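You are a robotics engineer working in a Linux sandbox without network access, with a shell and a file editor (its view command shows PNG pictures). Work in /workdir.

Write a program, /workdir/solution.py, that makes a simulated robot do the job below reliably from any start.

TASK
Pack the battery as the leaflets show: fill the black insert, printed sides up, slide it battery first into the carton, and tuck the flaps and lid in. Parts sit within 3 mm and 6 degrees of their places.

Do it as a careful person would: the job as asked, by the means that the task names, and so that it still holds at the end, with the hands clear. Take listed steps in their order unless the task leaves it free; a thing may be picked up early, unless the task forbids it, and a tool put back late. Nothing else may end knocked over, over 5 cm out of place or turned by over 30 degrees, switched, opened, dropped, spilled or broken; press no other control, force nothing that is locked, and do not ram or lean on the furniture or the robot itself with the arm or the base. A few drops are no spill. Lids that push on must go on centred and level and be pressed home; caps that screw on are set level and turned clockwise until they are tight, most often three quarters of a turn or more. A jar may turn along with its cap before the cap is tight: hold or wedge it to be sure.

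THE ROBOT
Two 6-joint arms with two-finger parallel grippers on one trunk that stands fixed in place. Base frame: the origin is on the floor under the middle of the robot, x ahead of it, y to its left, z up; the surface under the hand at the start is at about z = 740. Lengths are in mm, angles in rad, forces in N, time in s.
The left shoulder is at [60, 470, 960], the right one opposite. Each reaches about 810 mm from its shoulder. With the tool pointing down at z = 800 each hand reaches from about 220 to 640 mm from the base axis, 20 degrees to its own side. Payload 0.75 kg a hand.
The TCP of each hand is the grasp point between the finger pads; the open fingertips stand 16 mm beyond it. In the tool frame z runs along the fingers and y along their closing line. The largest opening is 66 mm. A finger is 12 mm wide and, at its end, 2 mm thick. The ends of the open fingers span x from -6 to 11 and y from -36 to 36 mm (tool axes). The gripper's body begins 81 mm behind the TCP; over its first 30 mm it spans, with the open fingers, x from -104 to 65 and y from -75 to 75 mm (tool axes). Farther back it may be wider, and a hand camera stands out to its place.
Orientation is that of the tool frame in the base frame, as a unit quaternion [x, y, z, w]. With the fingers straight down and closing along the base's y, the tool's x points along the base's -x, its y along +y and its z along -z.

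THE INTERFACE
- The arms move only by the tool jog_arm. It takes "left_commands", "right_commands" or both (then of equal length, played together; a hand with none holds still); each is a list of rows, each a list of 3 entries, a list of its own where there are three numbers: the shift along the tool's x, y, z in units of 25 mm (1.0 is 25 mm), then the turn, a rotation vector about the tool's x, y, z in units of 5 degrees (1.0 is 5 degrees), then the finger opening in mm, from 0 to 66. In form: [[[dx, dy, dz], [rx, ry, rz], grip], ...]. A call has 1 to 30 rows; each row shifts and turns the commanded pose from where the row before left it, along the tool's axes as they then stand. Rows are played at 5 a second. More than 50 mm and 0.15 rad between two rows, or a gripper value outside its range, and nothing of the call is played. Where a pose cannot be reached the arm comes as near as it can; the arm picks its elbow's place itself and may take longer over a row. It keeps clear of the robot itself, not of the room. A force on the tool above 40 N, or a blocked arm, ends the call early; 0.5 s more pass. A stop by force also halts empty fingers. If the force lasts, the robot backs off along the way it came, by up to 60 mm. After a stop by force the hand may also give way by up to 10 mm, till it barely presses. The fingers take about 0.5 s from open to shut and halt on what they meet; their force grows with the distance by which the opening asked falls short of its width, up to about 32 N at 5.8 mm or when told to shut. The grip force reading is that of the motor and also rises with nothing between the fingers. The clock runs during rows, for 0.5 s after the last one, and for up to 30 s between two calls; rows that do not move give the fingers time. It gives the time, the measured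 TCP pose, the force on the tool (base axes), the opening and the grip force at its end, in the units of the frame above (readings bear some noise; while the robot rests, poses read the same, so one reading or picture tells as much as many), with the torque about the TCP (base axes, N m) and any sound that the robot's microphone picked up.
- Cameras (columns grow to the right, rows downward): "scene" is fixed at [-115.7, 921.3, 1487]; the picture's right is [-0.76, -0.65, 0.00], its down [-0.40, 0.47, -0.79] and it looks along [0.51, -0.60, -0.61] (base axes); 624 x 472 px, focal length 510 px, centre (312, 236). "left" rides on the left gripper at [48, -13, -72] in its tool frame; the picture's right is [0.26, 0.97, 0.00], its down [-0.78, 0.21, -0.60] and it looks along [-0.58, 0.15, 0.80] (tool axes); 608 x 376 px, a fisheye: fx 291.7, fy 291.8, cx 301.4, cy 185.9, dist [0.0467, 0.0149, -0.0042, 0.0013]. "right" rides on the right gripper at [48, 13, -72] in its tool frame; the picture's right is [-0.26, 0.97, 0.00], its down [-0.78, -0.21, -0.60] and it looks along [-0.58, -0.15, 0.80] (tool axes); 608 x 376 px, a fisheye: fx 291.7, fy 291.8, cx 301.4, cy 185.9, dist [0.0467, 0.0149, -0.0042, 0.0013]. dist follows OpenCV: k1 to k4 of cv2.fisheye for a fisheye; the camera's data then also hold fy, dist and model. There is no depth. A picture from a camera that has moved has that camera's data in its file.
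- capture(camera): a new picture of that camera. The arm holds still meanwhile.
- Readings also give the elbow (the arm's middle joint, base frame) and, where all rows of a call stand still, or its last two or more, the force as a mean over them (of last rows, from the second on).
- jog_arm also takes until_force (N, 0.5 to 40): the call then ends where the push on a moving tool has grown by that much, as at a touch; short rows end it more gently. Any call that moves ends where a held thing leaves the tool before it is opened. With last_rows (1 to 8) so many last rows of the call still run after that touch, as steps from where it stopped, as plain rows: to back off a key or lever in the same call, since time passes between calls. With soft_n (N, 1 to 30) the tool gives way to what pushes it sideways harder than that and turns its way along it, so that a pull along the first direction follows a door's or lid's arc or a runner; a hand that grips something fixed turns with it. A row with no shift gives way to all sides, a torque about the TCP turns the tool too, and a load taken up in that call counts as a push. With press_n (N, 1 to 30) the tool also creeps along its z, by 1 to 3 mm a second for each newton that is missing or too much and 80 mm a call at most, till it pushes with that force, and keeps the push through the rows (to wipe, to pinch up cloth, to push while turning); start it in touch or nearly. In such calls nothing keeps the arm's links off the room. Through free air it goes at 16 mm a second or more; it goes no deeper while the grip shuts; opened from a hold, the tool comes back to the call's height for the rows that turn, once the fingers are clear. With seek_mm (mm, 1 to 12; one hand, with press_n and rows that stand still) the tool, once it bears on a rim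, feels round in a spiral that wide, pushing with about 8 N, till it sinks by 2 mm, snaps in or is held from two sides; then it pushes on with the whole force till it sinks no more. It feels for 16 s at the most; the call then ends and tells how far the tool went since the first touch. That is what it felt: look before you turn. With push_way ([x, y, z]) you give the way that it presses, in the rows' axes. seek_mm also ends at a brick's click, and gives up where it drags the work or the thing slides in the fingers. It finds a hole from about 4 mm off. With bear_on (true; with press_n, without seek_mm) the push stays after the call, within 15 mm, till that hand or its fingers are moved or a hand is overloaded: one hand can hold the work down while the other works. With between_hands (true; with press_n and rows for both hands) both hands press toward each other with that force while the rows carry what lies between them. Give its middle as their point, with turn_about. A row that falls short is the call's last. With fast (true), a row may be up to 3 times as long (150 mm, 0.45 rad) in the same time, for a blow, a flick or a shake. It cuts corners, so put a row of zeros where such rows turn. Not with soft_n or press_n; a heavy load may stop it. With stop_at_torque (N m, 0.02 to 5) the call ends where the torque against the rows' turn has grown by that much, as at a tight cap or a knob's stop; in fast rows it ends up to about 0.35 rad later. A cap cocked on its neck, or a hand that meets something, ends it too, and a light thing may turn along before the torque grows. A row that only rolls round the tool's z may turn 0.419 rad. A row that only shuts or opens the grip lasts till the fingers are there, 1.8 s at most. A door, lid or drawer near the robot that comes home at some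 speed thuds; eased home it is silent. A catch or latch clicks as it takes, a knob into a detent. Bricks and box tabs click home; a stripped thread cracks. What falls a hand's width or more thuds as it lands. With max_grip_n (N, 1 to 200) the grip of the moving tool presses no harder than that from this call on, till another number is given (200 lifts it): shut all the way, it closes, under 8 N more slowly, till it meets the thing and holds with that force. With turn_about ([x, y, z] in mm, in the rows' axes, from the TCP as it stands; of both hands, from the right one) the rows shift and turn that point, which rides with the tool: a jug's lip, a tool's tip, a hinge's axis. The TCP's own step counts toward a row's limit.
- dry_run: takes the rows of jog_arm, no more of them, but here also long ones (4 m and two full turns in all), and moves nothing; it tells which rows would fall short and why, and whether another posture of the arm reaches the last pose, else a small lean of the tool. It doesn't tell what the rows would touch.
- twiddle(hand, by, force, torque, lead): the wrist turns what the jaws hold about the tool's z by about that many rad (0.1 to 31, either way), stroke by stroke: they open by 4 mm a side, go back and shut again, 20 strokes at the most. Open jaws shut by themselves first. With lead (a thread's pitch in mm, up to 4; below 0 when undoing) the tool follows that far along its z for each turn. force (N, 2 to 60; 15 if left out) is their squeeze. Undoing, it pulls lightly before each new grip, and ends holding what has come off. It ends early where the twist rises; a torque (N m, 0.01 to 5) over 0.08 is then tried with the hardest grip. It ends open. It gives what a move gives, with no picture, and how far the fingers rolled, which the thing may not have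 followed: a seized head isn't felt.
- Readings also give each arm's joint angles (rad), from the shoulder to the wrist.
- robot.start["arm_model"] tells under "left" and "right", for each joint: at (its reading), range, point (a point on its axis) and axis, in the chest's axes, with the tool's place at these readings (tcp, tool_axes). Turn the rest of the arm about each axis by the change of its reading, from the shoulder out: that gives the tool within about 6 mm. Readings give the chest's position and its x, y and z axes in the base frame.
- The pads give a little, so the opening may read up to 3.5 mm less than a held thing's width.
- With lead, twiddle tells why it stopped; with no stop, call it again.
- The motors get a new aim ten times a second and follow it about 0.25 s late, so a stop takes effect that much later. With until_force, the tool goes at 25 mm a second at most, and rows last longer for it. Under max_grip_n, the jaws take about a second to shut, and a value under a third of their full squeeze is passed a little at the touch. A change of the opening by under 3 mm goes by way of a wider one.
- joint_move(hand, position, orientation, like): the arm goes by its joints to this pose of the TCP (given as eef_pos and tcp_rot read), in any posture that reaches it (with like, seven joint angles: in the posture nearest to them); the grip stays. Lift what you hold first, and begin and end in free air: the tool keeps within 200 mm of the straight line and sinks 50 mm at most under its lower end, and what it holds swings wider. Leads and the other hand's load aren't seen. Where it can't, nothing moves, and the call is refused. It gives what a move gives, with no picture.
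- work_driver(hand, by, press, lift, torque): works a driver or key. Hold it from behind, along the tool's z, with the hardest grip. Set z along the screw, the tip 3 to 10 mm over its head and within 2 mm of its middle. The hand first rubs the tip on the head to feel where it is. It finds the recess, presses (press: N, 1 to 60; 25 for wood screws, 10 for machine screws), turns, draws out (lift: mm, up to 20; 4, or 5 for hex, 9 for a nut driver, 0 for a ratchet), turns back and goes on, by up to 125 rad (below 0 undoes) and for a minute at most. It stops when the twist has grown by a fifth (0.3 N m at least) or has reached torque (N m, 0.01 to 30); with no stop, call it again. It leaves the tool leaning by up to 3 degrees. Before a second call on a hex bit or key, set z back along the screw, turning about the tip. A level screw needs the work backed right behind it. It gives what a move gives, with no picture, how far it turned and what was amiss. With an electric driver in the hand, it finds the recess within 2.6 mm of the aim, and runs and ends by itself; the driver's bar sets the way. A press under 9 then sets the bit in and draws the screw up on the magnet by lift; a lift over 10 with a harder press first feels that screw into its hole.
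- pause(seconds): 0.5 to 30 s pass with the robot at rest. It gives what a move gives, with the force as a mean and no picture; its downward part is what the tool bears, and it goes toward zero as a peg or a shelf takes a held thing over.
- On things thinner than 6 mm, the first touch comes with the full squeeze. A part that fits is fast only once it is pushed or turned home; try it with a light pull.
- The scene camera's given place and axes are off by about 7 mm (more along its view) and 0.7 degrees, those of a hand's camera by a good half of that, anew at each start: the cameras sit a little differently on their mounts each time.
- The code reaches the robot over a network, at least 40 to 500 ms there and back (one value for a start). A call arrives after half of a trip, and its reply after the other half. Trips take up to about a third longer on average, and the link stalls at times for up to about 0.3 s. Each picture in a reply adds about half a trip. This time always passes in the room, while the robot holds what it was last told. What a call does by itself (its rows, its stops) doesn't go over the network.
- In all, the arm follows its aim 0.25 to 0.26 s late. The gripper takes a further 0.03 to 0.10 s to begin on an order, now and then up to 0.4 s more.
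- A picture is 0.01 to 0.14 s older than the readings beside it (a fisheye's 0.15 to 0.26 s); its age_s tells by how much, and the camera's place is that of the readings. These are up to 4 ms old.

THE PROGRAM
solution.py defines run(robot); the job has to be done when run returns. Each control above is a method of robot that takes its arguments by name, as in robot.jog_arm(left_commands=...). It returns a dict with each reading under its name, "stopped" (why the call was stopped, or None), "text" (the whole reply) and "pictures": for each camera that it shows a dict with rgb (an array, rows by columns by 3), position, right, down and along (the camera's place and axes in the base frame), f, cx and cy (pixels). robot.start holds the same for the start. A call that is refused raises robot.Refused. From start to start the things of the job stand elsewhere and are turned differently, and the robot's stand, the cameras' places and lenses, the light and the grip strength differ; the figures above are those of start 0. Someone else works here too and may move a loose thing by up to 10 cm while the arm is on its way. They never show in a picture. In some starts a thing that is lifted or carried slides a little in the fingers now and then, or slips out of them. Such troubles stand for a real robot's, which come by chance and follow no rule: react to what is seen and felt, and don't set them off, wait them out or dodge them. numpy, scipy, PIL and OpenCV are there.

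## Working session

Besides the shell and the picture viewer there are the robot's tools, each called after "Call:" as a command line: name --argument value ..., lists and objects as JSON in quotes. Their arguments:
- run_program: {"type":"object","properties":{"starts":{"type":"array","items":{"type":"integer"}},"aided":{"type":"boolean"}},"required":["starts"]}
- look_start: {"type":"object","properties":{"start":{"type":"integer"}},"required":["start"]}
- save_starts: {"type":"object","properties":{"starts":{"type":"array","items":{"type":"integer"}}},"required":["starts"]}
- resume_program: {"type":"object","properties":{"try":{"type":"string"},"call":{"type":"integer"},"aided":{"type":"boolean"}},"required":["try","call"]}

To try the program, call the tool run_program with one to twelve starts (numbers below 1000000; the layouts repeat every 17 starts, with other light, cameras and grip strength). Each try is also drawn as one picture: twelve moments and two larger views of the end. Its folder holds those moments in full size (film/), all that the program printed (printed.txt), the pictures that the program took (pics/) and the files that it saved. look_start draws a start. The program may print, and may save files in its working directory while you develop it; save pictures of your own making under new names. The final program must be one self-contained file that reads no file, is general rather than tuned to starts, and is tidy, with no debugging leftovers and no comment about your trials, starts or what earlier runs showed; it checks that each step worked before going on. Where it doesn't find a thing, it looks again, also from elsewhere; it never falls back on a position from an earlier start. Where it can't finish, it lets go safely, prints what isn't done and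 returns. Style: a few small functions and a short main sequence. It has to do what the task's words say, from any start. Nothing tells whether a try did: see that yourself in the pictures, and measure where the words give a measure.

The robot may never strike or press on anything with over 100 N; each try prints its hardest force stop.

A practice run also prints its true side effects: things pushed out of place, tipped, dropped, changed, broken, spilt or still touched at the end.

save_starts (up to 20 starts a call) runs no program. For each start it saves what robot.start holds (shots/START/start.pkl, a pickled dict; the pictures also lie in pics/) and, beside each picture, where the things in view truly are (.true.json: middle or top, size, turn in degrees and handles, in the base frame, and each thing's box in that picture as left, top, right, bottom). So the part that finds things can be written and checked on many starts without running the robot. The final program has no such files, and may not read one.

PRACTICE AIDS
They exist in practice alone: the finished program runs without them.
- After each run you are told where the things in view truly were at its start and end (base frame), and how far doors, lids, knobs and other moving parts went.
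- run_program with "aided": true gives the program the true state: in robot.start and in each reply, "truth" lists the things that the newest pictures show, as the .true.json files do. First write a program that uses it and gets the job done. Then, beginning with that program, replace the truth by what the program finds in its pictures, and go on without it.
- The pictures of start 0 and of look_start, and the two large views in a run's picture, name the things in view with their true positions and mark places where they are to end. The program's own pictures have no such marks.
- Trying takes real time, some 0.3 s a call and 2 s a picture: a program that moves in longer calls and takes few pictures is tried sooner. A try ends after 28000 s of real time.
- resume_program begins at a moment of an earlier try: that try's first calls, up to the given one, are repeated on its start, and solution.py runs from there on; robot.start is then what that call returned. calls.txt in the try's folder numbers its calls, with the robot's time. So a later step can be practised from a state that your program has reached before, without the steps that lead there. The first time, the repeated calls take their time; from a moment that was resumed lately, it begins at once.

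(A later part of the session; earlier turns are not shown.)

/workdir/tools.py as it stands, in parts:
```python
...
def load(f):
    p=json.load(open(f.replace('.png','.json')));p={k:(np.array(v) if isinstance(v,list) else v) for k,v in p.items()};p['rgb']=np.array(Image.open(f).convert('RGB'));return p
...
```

```bash
mkdir -p /workdir/src; cd /workdir; cat > src/a_core.py <<'E'
"""Packs a phone battery: fills the insert, slides it into the carton and shuts the carton.

Poses are 4x4 matrices in mm; their angles are in degrees, the joints' in rad. A hand's frame
lies midway between its fingertips, with z up along the fingers, y along their closing line
and the camera on the -x side. A thing's frame lies in the middle of its underside.
"""
import itertools

import cv2
import numpy as np
from numpy.linalg import inv, norm
from scipy.spatial.transform import Rotation


class Trouble(Exception):
    """A step that could not be done."""


# ---------------------------------------------------------------- poses

def pose(x=0, y=0, z=0, roll=0, pitch=0, yaw=0):
    T = np.eye(4)
    T[:3, :3] = Rotation.from_euler("xyz", [roll, pitch, yaw], degrees=True).as_matrix()
    T[:3, 3] = x, y, z
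    return T


def motion(twist):
    """The pose of a shift and a rotation vector."""
    T = np.eye(4)
    T[:3, :3] = Rotation.from_rotvec(twist[3:], degrees=True).as_matrix()
    T[:3, 3] = twist[:3]
    return T


def between(A, B):
    """The shift and rotation vector that lead from pose A to pose B, in A's axes."""
    T = inv(A) @ B
    return np.r_[T[:3, 3], Rotation.from_matrix(T[:3, :3]).as_rotvec(degrees=True)]


def apply(T, points):
    return np.asarray(points, float) @ T[:3, :3].T + T[:3, 3]


def heading(T):
    return np.degrees(np.arctan2(T[1, 0], T[0, 0]))


def up(T, height):
    return pose(z=height) @ T


# ---------------------------------------------------------------- the arms' geometry

SIDE = {"left": 1, "right": -1}
UPPER_ARM, FOREARM = np.array([59.55, 0, 300]), 300
JOINTS = [((0, 0, 0), 2), ((0, 0, 0), 1), (UPPER_ARM, 1), ((FOREARM, 0, 0), 0), ((0, 0, 0), 1), ((0, 0, 0), 0)]
TIPS = pose(215.8, 0, -3.1, pitch=-90)      # the hand's frame, from the wrist
TCP = pose(3.1, 0, 16, pitch=180)           # the robot's tool frame, from the hand's


def shoulder(side):
    return pose(60, 470 * SIDE[side], 960)


def links(side, q):
    """The frames of the six joints and, last, of the hand."""
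    frames = [shoulder(side)]
    for (place, axis), angle in zip(JOINTS, q):
        frames.append(frames[-1] @ motion(np.r_[place, np.eye(3)[axis] * np.degrees(angle)]))
    return frames[1:] + [frames[-1] @ TIPS]


def joints(side, hand):
    """The joint angles of a hand pose; beyond reach the arm is stretched toward it."""
    wrist = inv(shoulder(side)) @ hand @ inv(TIPS)
    x, y, z = wrist[:3, 3]
    waist, out, span, upper = np.arctan2(y, x), np.hypot(x, y), norm([x, y, z]), norm(UPPER_ARM)
    rise = np.arctan2(z, out) + np.arccos(min((upper**2 + span**2 - FOREARM**2) / (2 * upper * span), 1))
    lift = np.arctan2(UPPER_ARM[2], UPPER_ARM[0]) - rise
    droop = -np.arctan2(z - upper * np.sin(rise), out - upper * np.cos(rise))
    M = Rotation.from_euler("ZY", [waist, droop]).as_matrix().T @ wrist[:3, :3]
    return np.array([waist, lift, droop - lift, np.arctan2(M[1, 0], -M[2, 0]),
                     np.arccos(np.clip(M[0, 0], -1, 1)), np.arctan2(M[0, 1], M[0, 2])])


def jacobian(side, q, frame):
    """How a frame that rides on the hand moves, in its own axes, for each joint."""
    columns = []
    for link, (_, axis) in zip(links(side, q), JOINTS):
        seen = inv(frame) @ link
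        columns.append(np.r_[np.cross(seen[:3, 3], seen[:3, axis]), np.degrees(seen[:3, axis])])
    return np.array(columns).T


def sag_and_friction(side, q):
    """How far each joint's aim must lead it to bear the arm's weight, and to get it moving."""
    frames = links(side, q)
    lever = np.array([[np.cross(link[:3, axis], frames[k][:3, 3] - link[:3, 3])[2] for k in (2, 3, 6)]
                      for link, (_, axis) in zip(frames, JOINTS)])
    weight = np.array([[0, 0, 0], [.03, .02, .015], [0, .02, .012], [0, 0, .04], [0, 0, .04], [0, 0, 0]])
    sag = (lever * weight).sum(1)
    return sag / 1000, (np.array([4.5, 4.2, 3, 1, 1, 5]) + .4 * abs(sag) * [0, 1, 1, 0, 0, 0]) / 1000


E
cat > src/b_arm.py <<'E'
# ---------------------------------------------------------------- moving

class Arm:
    """One arm. Its joints read off by `offsets`, which the pictures correct as the job goes on."""

    def __init__(self, robot, side):
        self.robot, self.side, s = robot, side, SIDE[side]
        self.offsets = np.zeros(6)
        self.trim = np.zeros((2, 6))
        self.camera = inv(pose(48, -12.8 * s, -71.8)) if False else TCP @ pose(48, -12.8 * s, -71.8)
        self.camera[:3, :3] = TCP[:3, :3] @ Rotation.from_matrix(np.transpose(
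            [[.2562 * s, .9666, 0], [-.7755, .2056 * s, -.5968], [-.577, .1527 * s, .8024]])).as_matrix()
        self.camera_doubt = np.diag([3, 3, 4, .25, .25, .25]) ** 2
        self.grip, self.load, self.travel = 66, None, 0
        self.read(robot.start)
        self.aim = self.q

    def read(self, reply):
        s = SIDE[self.side]
        angles = np.array(reply[self.side + "_joint angles"])[[0, 1, 3, 4, 5, 6]]
        self.q = angles * [-s, 1, 1, -s, 1, -s] - [0, 0, np.pi / 2, 0, 0, 0]
        self.width = reply[self.side + "_gripper_width"]

    def correct(self, change):
        self.offsets = self.offsets + change

    @property
    def pose(self):
        return links(self.side, self.q + self.offsets)[-1]

    def solve(self, target):
        return joints(self.side, target) - self.offsets

    def jump(self, target):
        """Go through free air by the joints; this also sets the robot's aim to a known pose."""
        self.aim = self.solve(target)
        tool = links(self.side, self.aim)[-1] @ TCP
        self.travel += norm(between(self.pose, target)[:3])
        self.read(self.robot.joint_move(hand=self.side, position=tool[:3, 3].tolist(),
                                        orientation=Rotation.from_matrix(tool[:3, :3]).as_quat().tolist()))

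    def send(self, aims, **options):
        """Play joint aims as rows, with more rows where a step is too long."""
        tools = [links(self.side, self.aim)[-1] @ TCP]
        for aim in aims:
            tools += [links(self.side, q)[-1] @ TCP
                      for q in np.linspace(self.aim, aim, 2 + int(norm(aim - self.aim) / .14))[1:]]
            self.aim = aim
        steps = [between(a, b) for a, b in zip(tools, tools[1:])]
        rows = [[(step[:3] / 25).tolist(), (step[3:] / 5).tolist(), self.grip] for step in steps]
        for chunk in np.array_split(np.arange(len(rows)), 1 + (len(rows) - 1) // 30):
            reply = self.robot.jog_arm(**{self.side + "_commands": [rows[i] for i in chunk]}, **options)
            self.read(reply)
            if reply["stopped"]:
                self.aim = self.q
                raise Trouble("the arm was stopped: " + reply["stopped"])

    def follow(self, path, free=True):
        """Go through joint readings, each joint led by its sag and friction; free moves refine these."""
        aims, at, way = [], self.q, np.zeros(6)
        for q in path:
            way = np.where(abs(q - at) > 6e-4, np.sign(q - at), way)
            at = np.where(abs(q - at) > 6e-4, q, at)
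            sag, friction = sag_and_friction(self.side, q)
            aims.append(q + sag + self.trim[0] + way * (friction + self.trim[1]))
        self.send(aims + aims[-1:])
        miss = np.clip(path[-1] - self.q, -.01, .01) * [.3, .3, .3, .1, .1, .15]
        if free:
            self.trim += [miss * abs(way), miss * way]

    def move(self, *targets, step=25, free=True):
        """Move the fingertips in straight lines, by about `step` mm a row."""
        path, start = [self.q], self.pose
        for target in targets:
            first, last = path[-1] + self.offsets, joints(self.side, target)
            length = max(norm(between(start, target)[:3]), 220 * abs(last - first).max())
            for share in .5 - .5 * np.cos(np.linspace(0, np.pi, 2 + int(1.4 * length / step))[1:]):
                hand = links(self.side, first + share * (last - first))[-1]
                hand[:3, 3] = start[:3, 3] + share * (target - start)[:3, 3]
                path.append(self.solve(hand))
            start, self.travel = target, self.travel + length
        self.follow(path[1:], free)

    def settle(self, target, within=.4, tries=5):
        """Correct the hand's place until it reads within so many mm of the target."""
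        for _ in range(tries):
            miss = between(target, self.pose)
            if abs(miss * [1, 1, 1, 1, 1, 1.2]).max() < within:
                return
            self.follow([self.solve(target)])

    def fingers(self, opening, force=200, rows=3):
        self.grip = opening
        self.send([self.aim] * rows, max_grip_n=force)


E
sed -i 's/inv(pose(48, -12.8 \* s, -71.8)) if False else //' src/b_arm.py
cat > dev/dbg.py <<'E'


# ================= development hooks
import pickle as _pickle, time as _time
np.set_printoptions(precision=2, suppress=True, linewidth=200)
LOG = []
def log(tag, **k): LOG.append((tag, k))
def dump(): _pickle.dump(LOG, open('log.pkl', 'wb'))
_follow = Arm.follow
def _f(self, path, *a, **k):
    q0 = self.q; trim = self.trim.copy()
    try: _follow(self, path, *a, **k)
    finally: log('follow', side=self.side, q0=q0, path=np.array(path)[-3:], n=len(path), aim=self.aim, q=self.q, trim=trim, free=(a[0] if a else k.get('free', True)), load=self.load is not None, call=CALLS[0])
Arm.follow = _f
CALLS = [0]; TRUTH = {}; LAST = {}
class Spy:
    def __init__(s, robot):
        s.r = robot; s.start = robot.start; s.Refused = robot.Refused; s.take(robot.start)
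    def take(s, r):
        seen = {}
        for t in r.get('truth') or []: seen.setdefault(t['name'], []).append(t)
        TRUTH.update(seen); LAST['r'] = r
    def __getattr__(s, name):
        def call(**k):
            CALLS[0] += 1
            r = getattr(s.r, name)(**k); s.take(r)
            if name != 'capture':
                extra = [l for l in r['text'].split('\n') if not any(l.startswith(w) for w in ('time', 'left', 'right', 'chest'))]
                if extra or r['stopped']: print('  #%d' % CALLS[0], name, r['stopped'], extra)
                log('call', name=name, call=CALLS[0], text=r['text'])
            return r
        return call
def snap(arm, tag=''):
    r = arm.robot.capture(camera=arm.side)
    log('pic', what=tag, side=arm.side, picture=r['pictures'][arm.side], q=arm.q, width=arm.width, truth=r.get('truth'), call=CALLS[0], offsets=arm.offsets)
E
cat > dev/x1.py <<'E'
def run(robot):
    robot = Spy(robot); L, R = Arm(robot, 'left'), Arm(robot, 'right')
    R.jump(pose(330, -430, 990)); L.jump(pose(400, 350, 1000, pitch=25))
    for T in (pose(400, 350, 1000, pitch=25), pose(410, 180, 990, pitch=28), pose(400, 20, 980, pitch=30, yaw=-30)):
        L.move(T); snap(L, 'survey')
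    def at(n):
        t = TRUTH[n][0]; return pose(*t['centre'][:2], t['foot_top_z'][0], yaw=t['yaw'])
    def visit(P, views, tag):
        for dist, pitch, yaw in views:
            T = pose(*P) @ pose(pitch=pitch, yaw=yaw) @ pose(-22, 0, dist)
            q = joints('left', T)
            if norm(between(links('left', q)[-1], T)) > .1 or q[2] < .35 or abs(q[5]) > 2.9 or q[4] > 2.1: print('skip', tag, dist, pitch, yaw); continue
            L.move(T); snap(L, tag); L.settle(T); print(tag, between(T, L.pose))
    ins = at('pocket insert')[:3, 3] + [0, 0, 14]
    visit(ins, [(110, 25, 0), (90, 20, 90), (90, -15, 160), (90, -10, -90), (70, 0, -20)], 'insert')
    rest = at('parts rest')
    for x, y in ((100, 0), (10, -30), (-90, 0)):
        visit(apply(rest, [x, y, 22]), [(45, 20, 90), (40, -10, 0), (50, 25, 150)], 'part')
    car = at('open battery carton'); L.move(up(L.pose, 60))
    visit(apply(car, [0, 30, 20]), [(130, 30, 90), (110, 20, 0), (110, 25, -90)], 'carton')
    visit(apply(car, [0, 90, 20]), [(50, 30, 90), (45, 0, 0), (45, 25, -90), (45, -15, 90), (45, 15, 160)], 'carton')
    L.move(up(L.pose, 60))
    for T in (pose(300, 250, 860, pitch=5, yaw=180), pose(330, 150, 830, pitch=-20, yaw=170), pose(290, 200, 900, pitch=-10, yaw=100)):
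        L.move(T); snap(L, 'platform')
    dump()
E
cat src/a_core.py src/b_arm.py dev/dbg.py dev/x1.py > solution.py; python3 - <<'E'
import pickle
exec(open('/workdir/solution.py').read())
class Rb: start=pickle.load(open('/workdir/shots/0/start.pkl','rb'))
for s in SIDE:
    a=Arm(Rb,s);print((a.pose@TCP)[:3,3],Rb.start[s+'_eef_pos'],joints(s,a.pose)-a.q,(a.pose@a.camera)[:3,3],Rb.start['pictures'][s]['position'],(a.pose@a.camera)[:3,2],Rb.start['pictures'][s]['along'])
    print([x*1000 for x in sag_and_friction(s,a.q)])
J=jacobian('left',a.q,links('left',a.q)[-1]);print(np.abs(J-np.array([between(links('left',a.q)[-1],links('left',a.q+e*1e-5)[-1])/1e-5 for e in np.eye(6)]).T).max())
for r in(313,550): print([x*1000 for x in sag_and_friction('left',joints('left',pose(60+r,470,780)))])
E
```

```text
[ 378.62  297.59 1065.63] [378.8, 297.8, 1065.9] [-0. -0.  0.  0. -0. -0.] [ 331.87  284.28 1138.16] [ 331.1  284.  1138.1] [ 0.56  0.16 -0.81] [ 0.56  0.16 -0.81]
[array([  0.  , -14.71,  -9.51,  -0.06,   0.29,   0.  ]), array([ 4.5 , 10.08,  6.8 ,  1.  ,  1.  ,  5.  ])]
[350.46 -23.8  978.6 ] [350.1, -23.8, 977.9] [ 0.  0. -0.  0.  0. -0.] [ 303.35  -10.17 1050.83] [ 301.8  -10.6 1050.2] [ 0.57 -0.16 -0.81] [ 0.57 -0.16 -0.81]
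[array([  0.  , -25.83,  -9.48,   0.12,   0.26,   0.  ]), array([ 4.5 , 14.53,  6.79,  1.  ,  1.  ,  5.  ])]
0.002215682101564198
[array([  0.  , -15.05,  -5.77,   0.  ,   0.12,   0.  ]), array([ 4.5 , 10.22,  5.31,  1.  ,  1.  ,  5.  ])]
[array([  0.  , -27.47,  -8.96,   0.  ,   0.12,   0.  ]), array([ 4.5 , 15.19,  6.59,  1.  ,  1.  ,  5.  ])]
```

```bash
cd /workdir; sed -i 's/q\[2\] < .35/q[2] < -1.0/' dev/x1.py; cat src/a_core.py src/b_arm.py dev/dbg.py dev/x1.py > solution.py
```

```text
(no output)
```

Call:
run_program --starts '[0,16,5]' --aided true

```text
start 0: the program crashed; ended at 60 s after 35 calls; force stops 0; side effects: none; picture: runs/007_start0/film.png
truly, at the start (base frame, mm): pocket insert middle [276.0, 124.0, 747.0], turned 93.0 degrees; replacement battery middle [417.0, 294.0, 762.0], turned -81.0 degrees; warranty booklet middle [446.0, 107.0, 761.0], turned -81.0 degrees; adhesive strip pack middle [403.0, 191.0, 761.0], turned -81.0 degrees; adhesive strip pack middle [462.0, 200.0, 761.0], turned -81.0 degrees; open battery carton middle [370.0, 490.0, 780.0], turned 180.0 degrees; dust flap middle [425.0, 382.0, 781.0], turned to 105.0 degrees (shut 0.0, open 150.0); tuck tongue middle [369.0, 366.0, 768.0], turned to 80.0 degrees (shut -20.0, open 90.0); carton lid middle [369.0, 381.0, 769.0], turned to 100.0 degrees (shut 0.0, open 175.0); parts rest middle [431.0, 205.0, 750.0], turned -81.0 degrees; leaflet middle [670.0, 57.0, 873.0], turned -90.0 degrees; white cell nest middle [525.0, -288.0, 746.0], turned -90.0 degrees
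truly, at the end (base frame, mm): pocket insert middle [276.0, 124.0, 747.0], turned 93.0 degrees; replacement battery middle [417.0, 294.0, 762.0], turned -81.0 degrees; warranty booklet middle [446.0, 107.0, 761.0], turned -81.0 degrees; adhesive strip pack middle [403.0, 191.0, 761.0], turned -81.0 degrees; adhesive strip pack middle [462.0, 200.0, 761.0], turned -81.0 degrees; open battery carton middle [370.0, 490.0, 780.0], turned 180.0 degrees; parts rest middle [431.0, 205.0, 750.0], turned -81.0 degrees; tuck tongue middle [369.0, 366.0, 768.0], turned to 80.0 degrees (shut -20.0, open 90.0); carton lid middle [369.0, 381.0, 769.0], turned to 100.0 degrees (shut 0.0, open 175.0); yellow cell nest middle [525.0, -458.0, 746.0], turned -90.0 degrees; blue cell nest middle [525.0, -373.0, 746.0], turned -90.0 degrees; white cell nest middle [525.0, -288.0, 746.0], turned -90.0 degrees; leaflet middle [670.0, 57.0, 873.0], turned -90.0 degrees; long sample battery middle [675.0, -453.0, 762.0], turned 0.0 degrees; short sample battery middle [675.0, -375.0, 762.0], turned 0.0 degrees; cell rest middle [675.0, -375.0, 750.0], turned -90.0 degrees
truly, parts that move: dust flap turns from 0 (shut) to 150 (open) degrees: 105 at the start, 105 to 105 on the way, 105 at the end; tuck tongue turns from -20 (shut) to 90 (open) degrees: 80 at the start, 80 to 80 on the way, 80 at the end; carton lid turns from 0 (shut) to 175 (open) degrees: 100 at the start, 100 to 100 on the way, 100 at the end; dust flap turns from 0 (shut) to 150 (open) degrees: 105 at the start, 105 to 105 on the way, 105 at the end; dust flap turns from 0 (shut) to 150 (open) degrees: 105 at the start, 105 to 105 on the way, 105 at the end
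insert [38.62 31.24 49.34 -9.48 -1.5  19.43]
insert [ 14.41 -21.08   6.35  -4.4   -2.67  18.92]
insert [-31.13 -27.97  18.08   3.06   0.78  15.14]
Traceback (most recent call last):
  File "solution.py", line 252, in run
    visit(ins, [(110, 25, 0), (90, 20, 90), (90, -15, 160), (90, -10, -90), (70, 0, -20)], 'insert')
    ~~~~~^^^^^^^^^^^^^^^^^^^^^^^^^^^^^^^^^^^^^^^^^^^^^^^^^^^^^^^^^^^^^^^^^^^^^^^^^^^^^^^^^^^^^^^^^^^
  File "solution.py", line 250, in visit
    L.move(T); snap(L, tag); L.settle(T); print(tag, between(T, L.pose))
                             ~~~~~~~~^^^
  File "solution.py", line 196, in settle
    self.follow([self.solve(target)])
    ~~~~~~~~~~~^^^^^^^^^^^^^^^^^^^^^^
  File "solution.py", line 214, in _f
    try: _follow(self, path, *a, **k)
         ~~~~~~~^^^^^^^^^^^^^^^^^^^^^
  File "solution.py", line 172, in follow
    self.send(aims + aims[-1:])
    ~~~~~~~~~^^^^^^^^^^^^^^^^^^
  File "solution.py", line 158, in send
    reply = self.robot.jog_arm(**{self.side + "_commands": [rows[i] for i in chunk]}, **options)
  File "solution.py", line 228, in call
    r = getattr(s.r, name)(**k); s.take(r)
Refused: row 1 steps farther than a row can; nothing moved

start 16: the program crashed; ended at 59 s after 37 calls; force stops 0; side effects: none; picture: runs/007_start16/film.png
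truly, at the start (base frame, mm): pocket insert middle [281.0, 132.0, 747.0], turned -71.0 degrees; replacement battery middle [488.0, 283.0, 762.0], turned -85.0 degrees; warranty booklet middle [506.0, 94.0, 761.0], turned -85.0 degrees; adhesive strip pack middle [468.0, 181.0, 761.0], turned -85.0 degrees; adhesive strip pack middle [528.0, 186.0, 761.0], turned -85.0 degrees; open battery carton middle [370.0, 540.0, 780.0], turned 180.0 degrees; dust flap middle [426.0, 432.0, 781.0], turned to 105.0 degrees (shut 0.0, open 150.0); tuck tongue middle [370.0, 416.0, 768.0], turned to 80.0 degrees (shut -20.0, open 90.0); carton lid middle [370.0, 431.0, 769.0], turned to 100.0 degrees (shut 0.0, open 175.0); dust flap middle [314.0, 432.0, 781.0], turned to 105.0 degrees (shut 0.0, open 150.0); parts rest middle [497.0, 194.0, 750.0], turned -85.0 degrees; leaflet middle [645.0, 576.0, 873.0], turned -87.0 degrees; leaflet middle [699.0, 118.0, 873.0], turned -85.0 degrees
truly, at the end (base frame, mm): pocket insert middle [281.0, 132.0, 747.0], turned -71.0 degrees; replacement battery middle [488.0, 283.0, 762.0], turned -85.0 degrees; warranty booklet middle [506.0, 94.0, 761.0], turned -85.0 degrees; adhesive strip pack middle [468.0, 181.0, 761.0], turned -85.0 degrees; adhesive strip pack middle [528.0, 186.0, 761.0], turned -85.0 degrees; open battery carton middle [370.0, 540.0, 780.0], turned 180.0 degrees; parts rest middle [497.0, 194.0, 750.0], turned -85.0 degrees; tuck tongue middle [370.0, 416.0, 768.0], turned to 80.0 degrees (shut -20.0, open 90.0); dust flap middle [314.0, 432.0, 781.0], turned to 105.0 degrees (shut 0.0, open 150.0); yellow cell nest middle [525.0, -408.0, 746.0], turned -90.0 degrees; blue cell nest middle [525.0, -323.0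, 746.0], turned -90.0 degrees; white cell nest middle [525.0, -238.0, 746.0], turned -90.0 degrees; leaflet middle [699.0, 118.0, 873.0], turned -85.0 degrees; long sample battery middle [675.0, -403.0, 762.0], turned 0.0 degrees; short sample battery middle [675.0, -325.0, 762.0], turned 0.0 degrees; cell rest middle [675.0, -325.0, 750.0], turned -90.0 degrees
truly, parts that move: dust flap turns from 0 (shut) to 150 (open) degrees: 105 at the start, 105 to 105 on the way, 105 at the end; tuck tongue turns from -20 (shut) to 90 (open) degrees: 80 at the start, 80 to 80 on the way, 80 at the end; carton lid turns from 0 (shut) to 175 (open) degrees: 100 at the start, 100 to 100 on the way, 100 at the end; dust flap turns from 0 (shut) to 150 (open) degrees: 105 at the start, 105 to 105 on the way, 105 at the end; dust flap turns from 0 (shut) to 150 (open) degrees: 105 at the start, 105 to 105 on the way, 105 at the end
insert [34.21 32.1  45.73 -9.5  -1.24 19.7 ]
insert [ 11.55 -16.78   6.99  -3.99  -2.19  18.82]
insert [-16.98 -31.     5.33   2.17  -1.98  15.52]
Traceback (most recent call last):
  File "solution.py", line 252, in run
    visit(ins, [(110, 25, 0), (90, 20, 90), (90, -15, 160), (90, -10, -90), (70, 0, -20)], 'insert')
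    ~~~~~^^^^^^^^^^^^^^^^^^^^^^^^^^^^^^^^^^^^^^^^^^^^^^^^^^^^^^^^^^^^^^^^^^^^^^^^^^^^^^^^^^^^^^^^^^^
  File "solution.py", line 250, in visit
    L.move(T); snap(L, tag); L.settle(T); print(tag, between(T, L.pose))
                             ~~~~~~~~^^^
  File "solution.py", line 196, in settle
    self.follow([self.solve(target)])
    ~~~~~~~~~~~^^^^^^^^^^^^^^^^^^^^^^
  File "solution.py", line 214, in _f
    try: _follow(self, path, *a, **k)
         ~~~~~~~^^^^^^^^^^^^^^^^^^^^^
  File "solution.py", line 172, in follow
    self.send(aims + aims[-1:])
    ~~~~~~~~~^^^^^^^^^^^^^^^^^^
  File "solution.py", line 158, in send
    reply = self.robot.jog_arm(**{self.side + "_commands": [rows[i] for i in chunk]}, **options)
  File "solution.py", line 228, in call
    r = getattr(s.r, name)(**k); s.take(r)
Refused: row 1 steps farther than a row can; nothing moved

start 5: the program crashed; ended at 51 s after 31 calls; force stops 0; side effects: none; picture: runs/007_start5/film.png
truly, at the start (base frame, mm): pocket insert middle [331.0, 127.0, 747.0], turned -102.0 degrees; replacement battery middle [490.0, 247.0, 762.0], turned -91.0 degrees; warranty booklet middle [486.0, 57.0, 761.0], turned -91.0 degrees; adhesive strip pack middle [458.0, 148.0, 761.0], turned -91.0 degrees; adhesive strip pack middle [518.0, 146.0, 761.0], turned -91.0 degrees; open battery carton middle [420.0, 440.0, 780.0], turned 180.0 degrees; dust flap middle [364.0, 332.0, 781.0], turned to 105.0 degrees (shut 0.0, open 150.0); dust flap middle [476.0, 332.0, 781.0], turned to 105.0 degrees (shut 0.0, open 150.0); carton lid middle [420.0, 331.0, 769.0], turned to 100.0 degrees (shut 0.0, open 175.0); tuck tongue middle [420.0, 316.0, 768.0], turned to 80.0 degrees (shut -20.0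, open 90.0); parts rest middle [488.0, 157.0, 750.0], turned -91.0 degrees; leaflet middle [728.0, 488.0, 873.0], turned -88.0 degrees
truly, at the end (base frame, mm): pocket insert middle [331.0, 127.0, 747.0], turned -102.0 degrees; replacement battery middle [490.0, 247.0, 762.0], turned -91.0 degrees; warranty booklet middle [486.0, 57.0, 761.0], turned -91.0 degrees; adhesive strip pack middle [458.0, 148.0, 761.0], turned -91.0 degrees; adhesive strip pack middle [518.0, 146.0, 761.0], turned -91.0 degrees; open battery carton middle [420.0, 440.0, 780.0], turned 180.0 degrees; parts rest middle [488.0, 157.0, 750.0], turned -91.0 degrees; tuck tongue middle [420.0, 316.0, 768.0], turned to 80.0 degrees (shut -20.0, open 90.0); dust flap middle [364.0, 332.0, 781.0], turned to 105.0 degrees (shut 0.0, open 150.0); carton lid middle [420.0, 331.0, 769.0], turned to 100.0 degrees (shut 0.0, open 175.0); dust flap middle [476.0, 332.0, 781.0], turned to 105.0 degrees (shut 0.0, open 150.0); leaflet middle [740.0, 30.0, 873.0], turned -88.0 degrees; blue cell nest middle [575.0, -423.0, 746.0], turned -90.0 degrees; yellow cell nest middle [575.0, -508.0, 746.0], turned -90.0 degrees; white cell nest middle [575.0, -338.0, 746.0], turned -90.0 degrees
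truly, parts that move: dust flap turns from 0 (shut) to 150 (open) degrees: 105 at the start, 105 to 105 on the way, 105 at the end; dust flap turns from 0 (shut) to 150 (open) degrees: 105 at the start, 105 to 105 on the way, 105 at the end; carton lid turns from 0 (shut) to 175 (open) degrees: 100 at the start, 100 to 100 on the way, 100 at the end; tuck tongue turns from -20 (shut) to 90 (open) degrees: 80 at the start, 80 to 80 on the way, 80 at the end
insert [31.68 54.28 42.51 -9.51 -1.31 19.88]
insert [ 21.89 -28.55  18.64  -5.23  -0.86  18.42]
Traceback (most recent call last):
  File "solution.py", line 252, in run
    visit(ins, [(110, 25, 0), (90, 20, 90), (90, -15, 160), (90, -10, -90), (70, 0, -20)], 'insert')
    ~~~~~^^^^^^^^^^^^^^^^^^^^^^^^^^^^^^^^^^^^^^^^^^^^^^^^^^^^^^^^^^^^^^^^^^^^^^^^^^^^^^^^^^^^^^^^^^^
  File "solution.py", line 250, in visit
    L.move(T); snap(L, tag); L.settle(T); print(tag, between(T, L.pose))
                             ~~~~~~~~^^^
  File "solution.py", line 196, in settle
    self.follow([self.solve(target)])
    ~~~~~~~~~~~^^^^^^^^^^^^^^^^^^^^^^
  File "solution.py", line 214, in _f
    try: _follow(self, path, *a, **k)
         ~~~~~~~^^^^^^^^^^^^^^^^^^^^^
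  File "solution.py", line 172, in follow
    self.send(aims + aims[-1:])
    ~~~~~~~~~^^^^^^^^^^^^^^^^^^
  File "solution.py", line 158, in send
    reply = self.robot.jog_arm(**{self.side + "_commands": [rows[i] for i in chunk]}, **options)
  File "solution.py", line 228, in call
    r = getattr(s.r, name)(**k); s.take(r)
Refused: row 1 steps farther than a row can; nothing moved
```

```bash
cd /workdir; cut -c1-330 runs/007_start0/calls.txt | head -20; cat runs/007_start0/printed.txt | head; grep -n "joint_move" dev/e*.py | cut -c1-300
```

```text
1 2.2 s joint_move
2 3.4 s joint_move
3 4.4 s jog_arm
4 4.5 s capture
5 7.6 s jog_arm
6 7.8 s capture
7 9.4 s jog_arm
8 9.6 s capture
9 14.4 s jog_arm
10 14.6 s capture
11 15.6 s jog_arm
12 16.7 s jog_arm
13 17.7 s jog_arm
14 18.7 s jog_arm
15 19.7 s jog_arm
16 25.4 s jog_arm
17 25.5 s capture
18 26.6 s jog_arm
19 27.6 s jog_arm
20 28.6 s jog_arm
insert [38.62 31.24 49.34 -9.48 -1.5  19.43]
insert [ 14.41 -21.08   6.35  -4.4   -2.67  18.92]
insert [-31.13 -27.97  18.08   3.06   0.78  15.14]
Traceback (most recent call last):
  File "solution.py", line 252, in run
    visit(ins, [(110, 25, 0), (90, 20, 90), (90, -15, 160), (90, -10, -90), (70, 0, -20)], 'insert')
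dev/e3.py:12:            r=robot.joint_move(hand=h,position=list(map(float,p)),orientation=list(Rot.from_matrix(R).as_quat()));a.read(r);log('jm',r,h=h,qc=a.qc,q=a.q)
```

```bash
cd /workdir; python3 - <<'E'
import glob,json
exec(open('solution.py').read())
import pickle
class Rb: start=pickle.load(open('/workdir/shots/0/start.pkl','rb'))
a=Arm(Rb,'left')
for f in sorted(glob.glob('runs/007_start0/pics/*left.json')):
    p=json.load(open(f));C=np.eye(4);C[:3,:3]=np.array([p['right'],p['down'],p['along']]).T;C[:3,3]=p['position']
    H=C@inv(a.camera);print(f[-13:],H[:3,3],Rotation.from_matrix(H[:3,:3]).as_euler('xyz',degrees=True),joints('left',H))
for T in (pose(400, 350, 1000, pitch=25), pose(410, 180, 990, pitch=28), pose(400, 20, 980, pitch=30, yaw=-30),pose(276,124,754,pitch=25)@pose(-22,0,110)): print(T[:3,3],joints('left',T),between(T,links('left',joints('left',T))[-1]))
E
```

```text
000_left.json [ 374.53  297.67 1049.69] [ 0.6   0.97 -0.05] [-0.5   0.02 -0.04  0.    1.61 -0.5 ]
004_left.json [ 397.57  349.5  1001.46] [ 0.06 24.94  0.18] [-0.27  0.31 -0.21 -0.12  1.89 -0.29]
007_left.json [408.69 180.27 990.71] [ 0.11 27.61  0.05] [-0.57  0.7  -0.79 -0.29  2.06 -0.66]
009_left.json [408.62 152.8  989.62] [-0.35 27.7  -5.14] [-0.62  0.84 -1.05 -0.3   2.18 -0.66]
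012_left.json [359.38 164.77 902.13] [-1.66 23.01 24.19] [-0.61  0.43 -0.06 -0.36  1.4  -0.94]
021_left.json [323.52 151.33 877.8 ] [ -2.1   20.78 111.91] [-0.83  0.11  0.51 -0.16  0.61 -2.68]
034_left.json [364.65 130.01 849.48] [ -1.13 -14.56 178.54] [-0.77  0.6  -0.21 -0.16  1.38  2.44]
043_left.json [287.84 159.08 856.22] [  0.38  -9.32 -71.08] [-0.92  0.18  0.45 -0.06  0.79  0.37]
[ 400.  350. 1000.] [-0.27  0.32 -0.22 -0.12  1.89 -0.28] [ 0.  0. -0. -0.  0.  0.]
[410. 180. 990.] [-0.57  0.71 -0.81 -0.29  2.07 -0.66] [ 0. -0. -0.  0.  0.  0.]
[400.  20. 980.] [-0.86  1.08 -1.37 -0.23  2.35 -0.46] [-58.55  29.04 -65.14  -0.    -0.     0.  ]
[302.55 124.   862.99] [-0.8   0.56 -0.13 -0.31  1.46 -0.71] [ 0. -0.  0. -0. -0.  0.]
```

```bash
cd /workdir; python3 - <<'E'
import pickle
s=pickle.load(open('/workdir/shots/0/start.pkl','rb'))
for h in('left','right'):
    m=s['arm_model'][h]
    print([ (j['range']) for j in (m['joints'] if isinstance(m,dict) and 'joints' in m else m)])
import glob
for f in glob.glob('runs/00[345]*/log.pkl'):
    for t,r in pickle.load(open(f,'rb')):
        if 'out of reach' in r.get('text','') or 'short' in r.get('text',''): print([l for l in r['text'].split('\n') if 'reach' in l or 'short' in l][:1]);break
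E
```

```text
Traceback (most recent call last):
  File "<stdin>", line 5, in <module>
TypeError: string indices must be integers, not 'str'
```

```bash
cd /workdir; python3 - <<'E'
import pickle
s=pickle.load(open('/workdir/shots/0/start.pkl','rb'))
print(str(s['arm_model'])[:1100])
import glob
for f in glob.glob('runs/00[345]*/log.pkl'):
    for t,r in pickle.load(open(f,'rb')):
        if 'out of reach' in r.get('text','') or 'short' in r.get('text',''): print([l for l in r['text'].split('\n') if 'reach' in l or 'short' in l][:1]);break
E
```

```text
{'left': {'at': [0.49567, 0.02269, 0.0, 1.52489, -0.00035, 1.61495, 0.49288], 'range': [[-3.05433, 3.05433], [-1.81514, 1.22173], [0.0, 0.0], [0.03491, 3.10669], [-3.05433, 3.05433], [-1.8326, 2.19911], [-3.05433, 3.05433]], 'point': [[60.0, 470.0, -48.0], [60.0, 470.0, 0.0], [60.0, 470.0, 0.0], [118.3, 438.5, 298.6], [294.2, 343.4, 303.2], [382.2, 295.8, 305.6], [380.3, 296.9, 200.9]], 'axis': [[0.0, 0.0, -1.0], [0.4756, 0.8797, 0.0], [0.0, 0.0, 0.0], [0.4756, 0.8797, 0.0], [-0.8794, 0.4754, -0.0233], [0.4755, 0.8797, 0.0004], [0.0182, -0.0102, 0.9998]], 'slides': [False, False, False, False, False, False, False], 'tcp': [378.6, 297.9, 105.9], 'tool_axes': [[-0.9998, 0.0018, 0.0174], [0.002, 0.9999, 0.0102], [-0.0174, 0.0102, -0.9998]]}, 'right': {'at': [0.99379, 0.69674, 0.0, 0.78784, 0.00192, 1.6811, 0.98454], 'range': [[-3.05433, 3.05433], [-1.81514, 1.22173], [0.0, 0.0], [0.03491, 3.10669], [-3.05433, 3.05433], [-1.8326, 2.19911], [-3.05433, 3.05433]], 'point': [[60.0, -470.0, -48.1], [60.0, -470.0, 0.0], [60.0, -470.0, 0.0], [190.0, -270.4, 191.9], [298.7, -103.4, 209.1], [353.
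['left hand out of reach, approached as far as the arm can: row 23 (row 23: joint 6 at its end (1 is at the shoulder); short by 4.0 mm and 0.087 rad)']
['left hand out of reach, approached as far as the arm can: row 22 (row 22: joint 6 at its end (1 is at the shoulder); short by 5.0 mm and 0.105 rad)']
['left hand out of reach, approached as far as the arm can: row 23 (row 23: joint 6 at its end (1 is at the shoulder); short by 4.0 mm and 0.087 rad)']
```

```bash
cd /workdir; python3 - <<'E'
s=open('src/a_core.py').read()
s=s.replace('''TIPS = pose(''','''LOWEST, HIGHEST = np.array([[-2.9, -1.7, -1.15, -2.9, .12, -3], [2.9, 1.18, 1.48, 2.9, 2.16, 3]])
TIPS = pose(''')
open('src/a_core.py','w').write(s)
s=open('src/b_arm.py').read()
s=s.replace('''    def jump(self''','''    def slack(self, *targets):
        """How far the joints stay from their ends at these poses; below zero one is out of reach."""
        q = np.array([self.solve(target) for target in targets])
        return np.minimum(q - LOWEST, HIGHEST - q).min()

    def jump(self''')
s=s.replace('''        path, start = [self.q], self.pose
''','''        if self.slack(*targets) < -.02:
            raise Trouble("a place is out of the arm's reach")
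        path, start = [self.q], self.pose
''')
s=s.replace('''            if reply["stopped"]:
                self.aim = self.q
                raise Trouble("the arm was stopped: " + reply["stopped"])''','''            if reply["stopped"] or "out of reach" in reply["text"]:
                self.aim = self.q
                raise Trouble("the arm was stopped: %s" % (reply["stopped"] or "out of reach"))''')
open('src/b_arm.py','w').write(s)
s=open('dev/dbg.py').read()
s=s.replace("if not any(l.startswith(w)","if 'reach' in l or not any(l.startswith(w)")
s+='''
_run_wrapped = False
def guarded(f):
    def run(robot):
        try: f(Spy(robot))
        finally: dump()
    return run
'''
open('dev/dbg.py','w').write(s)
s=open('dev/x1.py').read()
s=s.replace("def run(robot):\n    robot = Spy(robot); ","@guarded\ndef run(robot):\n    ")
s=s.replace("L.jump(pose(400, 350, 1000, pitch=25))","L.jump(pose(390, 430, 960, pitch=32, yaw=90))")
s=s.replace("for T in (pose(400, 350, 1000, pitch=25), pose(410, 180, 990, pitch=28), pose(400, 20, 980, pitch=30, yaw=-30)):\n        L.move(T); snap(L, 'survey')","for x, y in ((390, 430), (480, 220), (320, 200), (300, -30), (450, 0)):\n        L.move(pose(x, y, 960, pitch=32, yaw=90)); snap(L, 'survey')")
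s=s.replace("if norm(between(links('left', q)[-1], T)) > .1 or q[2] < -1.0 or abs(q[5]) > 2.9 or q[4] > 2.1:","if L.slack(T) < 0:")
s=s.replace("L.move(T); snap(L, tag); L.settle(T); print(tag, between(T, L.pose))","L.move(T); snap(L, tag); e = between(T, L.pose); c = CALLS[0]; L.settle(T); log('settle', first=e, last=between(T, L.pose), n=CALLS[0] - c)")
s=s.replace("(90, -15, 160)","(90, -15, 110)").replace("(50, 25, 150)","(50, 25, 115)").replace("(45, 15, 160)","(45, 15, 140)")
s=s.replace("for T in (pose(300, 250, 860, pitch=5, yaw=180), pose(330, 150, 830, pitch=-20, yaw=170), pose(290, 200, 900, pitch=-10, yaw=100)):\n        L.move(T)","for T in (pose(300, 250, 860, pitch=25, yaw=0), pose(300, 150, 830, pitch=35, yaw=-20), pose(270, 200, 900, pitch=10, yaw=-60)):\n        if L.slack(T) > 0: L.move(T)")
s=s.replace("    dump()\n","")
open('dev/x1.py','w').write(s)
E
cat src/a_core.py src/b_arm.py dev/dbg.py dev/x1.py > solution.py; python3 - <<'E'
import pickle
exec(open('/workdir/solution.py').read())
class Rb: start=pickle.load(open('/workdir/shots/0/start.pkl','rb'))
a=Arm(Rb,'left')
for x, y in ((390, 430), (480, 220), (320, 200), (300, -30), (450, 0)): print(a.slack(pose(x, y, 960, pitch=32, yaw=90)),a.solve(pose(x, y, 960, pitch=32, yaw=90)))
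E
```

```text
0.8137422957208369 [ 0.23  0.01  0.39 -0.56  1.35 -1.16]
0.8540001675445326 [-0.31  0.33 -0.04 -0.58  1.17 -1.68]
0.81563753929591 [-0.53 -0.1   0.53 -0.6   0.94 -1.79]
0.6030153502102769 [-1.01  0.36 -0.1  -0.38  0.86 -2.4 ]
0.5397522966388749 [-0.74  0.64 -0.56 -0.45  1.14 -2.19]
```

Call:
run_program --starts '[0,16]' --aided true

```text
start 0: the program crashed; ended at 69 s after 43 calls; force stops 0; side effects: none; picture: runs/008_start0/film.png
truly, at the start (base frame, mm): pocket insert middle [276.0, 124.0, 747.0], turned 93.0 degrees; replacement battery middle [417.0, 294.0, 762.0], turned -81.0 degrees; warranty booklet middle [446.0, 107.0, 761.0], turned -81.0 degrees; adhesive strip pack middle [403.0, 191.0, 761.0], turned -81.0 degrees; adhesive strip pack middle [462.0, 200.0, 761.0], turned -81.0 degrees; open battery carton middle [370.0, 490.0, 780.0], turned 180.0 degrees; dust flap middle [425.0, 382.0, 781.0], turned to 105.0 degrees (shut 0.0, open 150.0); tuck tongue middle [369.0, 366.0, 768.0], turned to 80.0 degrees (shut -20.0, open 90.0); carton lid middle [369.0, 381.0, 769.0], turned to 100.0 degrees (shut 0.0, open 175.0); parts rest middle [431.0, 205.0, 750.0], turned -81.0 degrees; leaflet middle [670.0, 57.0, 873.0], turned -90.0 degrees; white cell nest middle [525.0, -288.0, 746.0], turned -90.0 degrees
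truly, at the end (base frame, mm): pocket insert middle [276.0, 124.0, 747.0], turned 93.0 degrees; replacement battery middle [417.0, 294.0, 762.0], turned -81.0 degrees; warranty booklet middle [446.0, 107.0, 761.0], turned -81.0 degrees; adhesive strip pack middle [403.0, 191.0, 761.0], turned -81.0 degrees; adhesive strip pack middle [462.0, 200.0, 761.0], turned -81.0 degrees; open battery carton middle [370.0, 490.0, 780.0], turned 180.0 degrees; parts rest middle [431.0, 205.0, 750.0], turned -81.0 degrees; dust flap middle [313.0, 383.0, 781.0], turned to 105.0 degrees (shut 0.0, open 150.0); tuck tongue middle [369.0, 366.0, 768.0], turned to 80.0 degrees (shut -20.0, open 90.0); carton lid middle [369.0, 381.0, 769.0], turned to 100.0 degrees (shut 0.0, open 175.0); dust flap middle [425.0, 382.0, 781.0], turned to 105.0 degrees (shut 0.0, open 150.0); yellow cell nest middle [525.0, -458.0, 746.0], turned -90.0 degrees; blue cell nest middle [525.0, -373.0, 746.0], turned -90.0 degrees; white cell nest middle [525.0, -288.0, 746.0], turned -90.0 degrees; leaflet middle [670.0, 57.0, 873.0], turned -90.0 degrees; long sample battery middle [675.0, -453.0, 762.0], turned 0.0 degrees
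truly, parts that move: dust flap turns from 0 (shut) to 150 (open) degrees: 105 at the start, 105 to 105 on the way, 105 at the end; tuck tongue turns from -20 (shut) to 90 (open) degrees: 80 at the start, 80 to 80 on the way, 80 at the end; carton lid turns from 0 (shut) to 175 (open) degrees: 100 at the start, 100 to 100 on the way, 100 at the end; dust flap turns from 0 (shut) to 150 (open) degrees: 105 at the start, 105 to 105 on the way, 105 at the end; dust flap turns from 0 (shut) to 150 (open) degrees: 105 at the start, 105 to 105 on the way, 105 at the end
Traceback (most recent call last):
  File "solution.py", line 250, in run
    try: f(Spy(robot))
         ~^^^^^^^^^^^^
  File "solution.py", line 271, in run
    visit(apply(rest, [x, y, 22]), [(45, 20, 90), (40, -10, 0), (50, 25, 115)], 'part')
    ~~~~~^^^^^^^^^^^^^^^^^^^^^^^^^^^^^^^^^^^^^^^^^^^^^^^^^^^^^^^^^^^^^^^^^^^^^^^^^^^^^^
  File "solution.py", line 266, in visit
    L.move(T); snap(L, tag); e = between(T, L.pose); c = CALLS[0]; L.settle(T); log('settle', first=e, last=between(T, L.pose), n=CALLS[0] - c)
    ~~~~~~^^^
  File "solution.py", line 196, in move
    self.follow(path[1:], free)
    ~~~~~~~~~~~^^^^^^^^^^^^^^^^
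  File "solution.py", line 222, in _f
    try: _follow(self, path, *a, **k)
         ~~~~~~~^^^^^^^^^^^^^^^^^^^^^
  File "solution.py", line 178, in follow
    self.send(aims + aims[-1:])
    ~~~~~~~~~^^^^^^^^^^^^^^^^^^
  File "solution.py", line 164, in send
    reply = self.robot.jog_arm(**{self.side + "_commands": [rows[i] for i in chunk]}, **options)
  File "solution.py", line 236, in call
    r = getattr(s.r, name)(**k); s.take(r)
Refused: row 6 steps farther than a row can; nothing moved

start 16: the program crashed; ended at 65 s after 43 calls; force stops 0; side effects: none; picture: runs/008_start16/film.png
truly, at the start (base frame, mm): pocket insert middle [281.0, 132.0, 747.0], turned -71.0 degrees; replacement battery middle [488.0, 283.0, 762.0], turned -85.0 degrees; warranty booklet middle [506.0, 94.0, 761.0], turned -85.0 degrees; adhesive strip pack middle [468.0, 181.0, 761.0], turned -85.0 degrees; adhesive strip pack middle [528.0, 186.0, 761.0], turned -85.0 degrees; open battery carton middle [370.0, 540.0, 780.0], turned 180.0 degrees; dust flap middle [426.0, 432.0, 781.0], turned to 105.0 degrees (shut 0.0, open 150.0); tuck tongue middle [370.0, 416.0, 768.0], turned to 80.0 degrees (shut -20.0, open 90.0); carton lid middle [370.0, 431.0, 769.0], turned to 100.0 degrees (shut 0.0, open 175.0); dust flap middle [314.0, 432.0, 781.0], turned to 105.0 degrees (shut 0.0, open 150.0); parts rest middle [497.0, 194.0, 750.0], turned -85.0 degrees; leaflet middle [645.0, 576.0, 873.0], turned -87.0 degrees; leaflet middle [699.0, 118.0, 873.0], turned -85.0 degrees
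truly, at the end (base frame, mm): pocket insert middle [281.0, 132.0, 747.0], turned -71.0 degrees; replacement battery middle [488.0, 283.0, 762.0], turned -85.0 degrees; warranty booklet middle [506.0, 94.0, 761.0], turned -85.0 degrees; adhesive strip pack middle [468.0, 181.0, 761.0], turned -85.0 degrees; adhesive strip pack middle [528.0, 186.0, 761.0], turned -85.0 degrees; open battery carton middle [370.0, 540.0, 780.0], turned 180.0 degrees; parts rest middle [497.0, 194.0, 750.0], turned -85.0 degrees; dust flap middle [314.0, 432.0, 781.0], turned to 105.0 degrees (shut 0.0, open 150.0); tuck tongue middle [370.0, 416.0, 768.0], turned to 80.0 degrees (shut -20.0, open 90.0); carton lid middle [370.0, 431.0, 769.0], turned to 100.0 degrees (shut 0.0, open 175.0); yellow cell nest middle [525.0, -408.0, 746.0], turned -90.0 degrees; blue cell nest middle [525.0, -323.0, 746.0], turned -90.0 degrees; dust flap middle [426.0, 432.0, 781.0], turned to 105.0 degrees (shut 0.0, open 150.0); white cell nest middle [525.0, -238.0, 746.0], turned -90.0 degrees; long sample battery middle [675.0, -403.0, 762.0], turned 0.0 degrees; leaflet middle [699.0, 118.0, 873.0], turned -85.0 degrees
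truly, parts that move: dust flap turns from 0 (shut) to 150 (open) degrees: 105 at the start, 105 to 105 on the way, 105 at the end; tuck tongue turns from -20 (shut) to 90 (open) degrees: 80 at the start, 80 to 80 on the way, 80 at the end; carton lid turns from 0 (shut) to 175 (open) degrees: 100 at the start, 100 to 100 on the way, 100 at the end; dust flap turns from 0 (shut) to 150 (open) degrees: 105 at the start, 105 to 105 on the way, 105 at the end
Traceback (most recent call last):
  File "solution.py", line 250, in run
    try: f(Spy(robot))
         ~^^^^^^^^^^^^
  File "solution.py", line 271, in run
    visit(apply(rest, [x, y, 22]), [(45, 20, 90), (40, -10, 0), (50, 25, 115)], 'part')
    ~~~~~^^^^^^^^^^^^^^^^^^^^^^^^^^^^^^^^^^^^^^^^^^^^^^^^^^^^^^^^^^^^^^^^^^^^^^^^^^^^^^
  File "solution.py", line 266, in visit
    L.move(T); snap(L, tag); e = between(T, L.pose); c = CALLS[0]; L.settle(T); log('settle', first=e, last=between(T, L.pose), n=CALLS[0] - c)
    ~~~~~~^^^
  File "solution.py", line 196, in move
    self.follow(path[1:], free)
    ~~~~~~~~~~~^^^^^^^^^^^^^^^^
  File "solution.py", line 222, in _f
    try: _follow(self, path, *a, **k)
         ~~~~~~~^^^^^^^^^^^^^^^^^^^^^
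  File "solution.py", line 178, in follow
    self.send(aims + aims[-1:])
    ~~~~~~~~~^^^^^^^^^^^^^^^^^^
  File "solution.py", line 164, in send
    reply = self.robot.jog_arm(**{self.side + "_commands": [rows[i] for i in chunk]}, **options)
  File "solution.py", line 236, in call
    r = getattr(s.r, name)(**k); s.take(r)
Refused: row 6 steps farther than a row can; nothing moved
```

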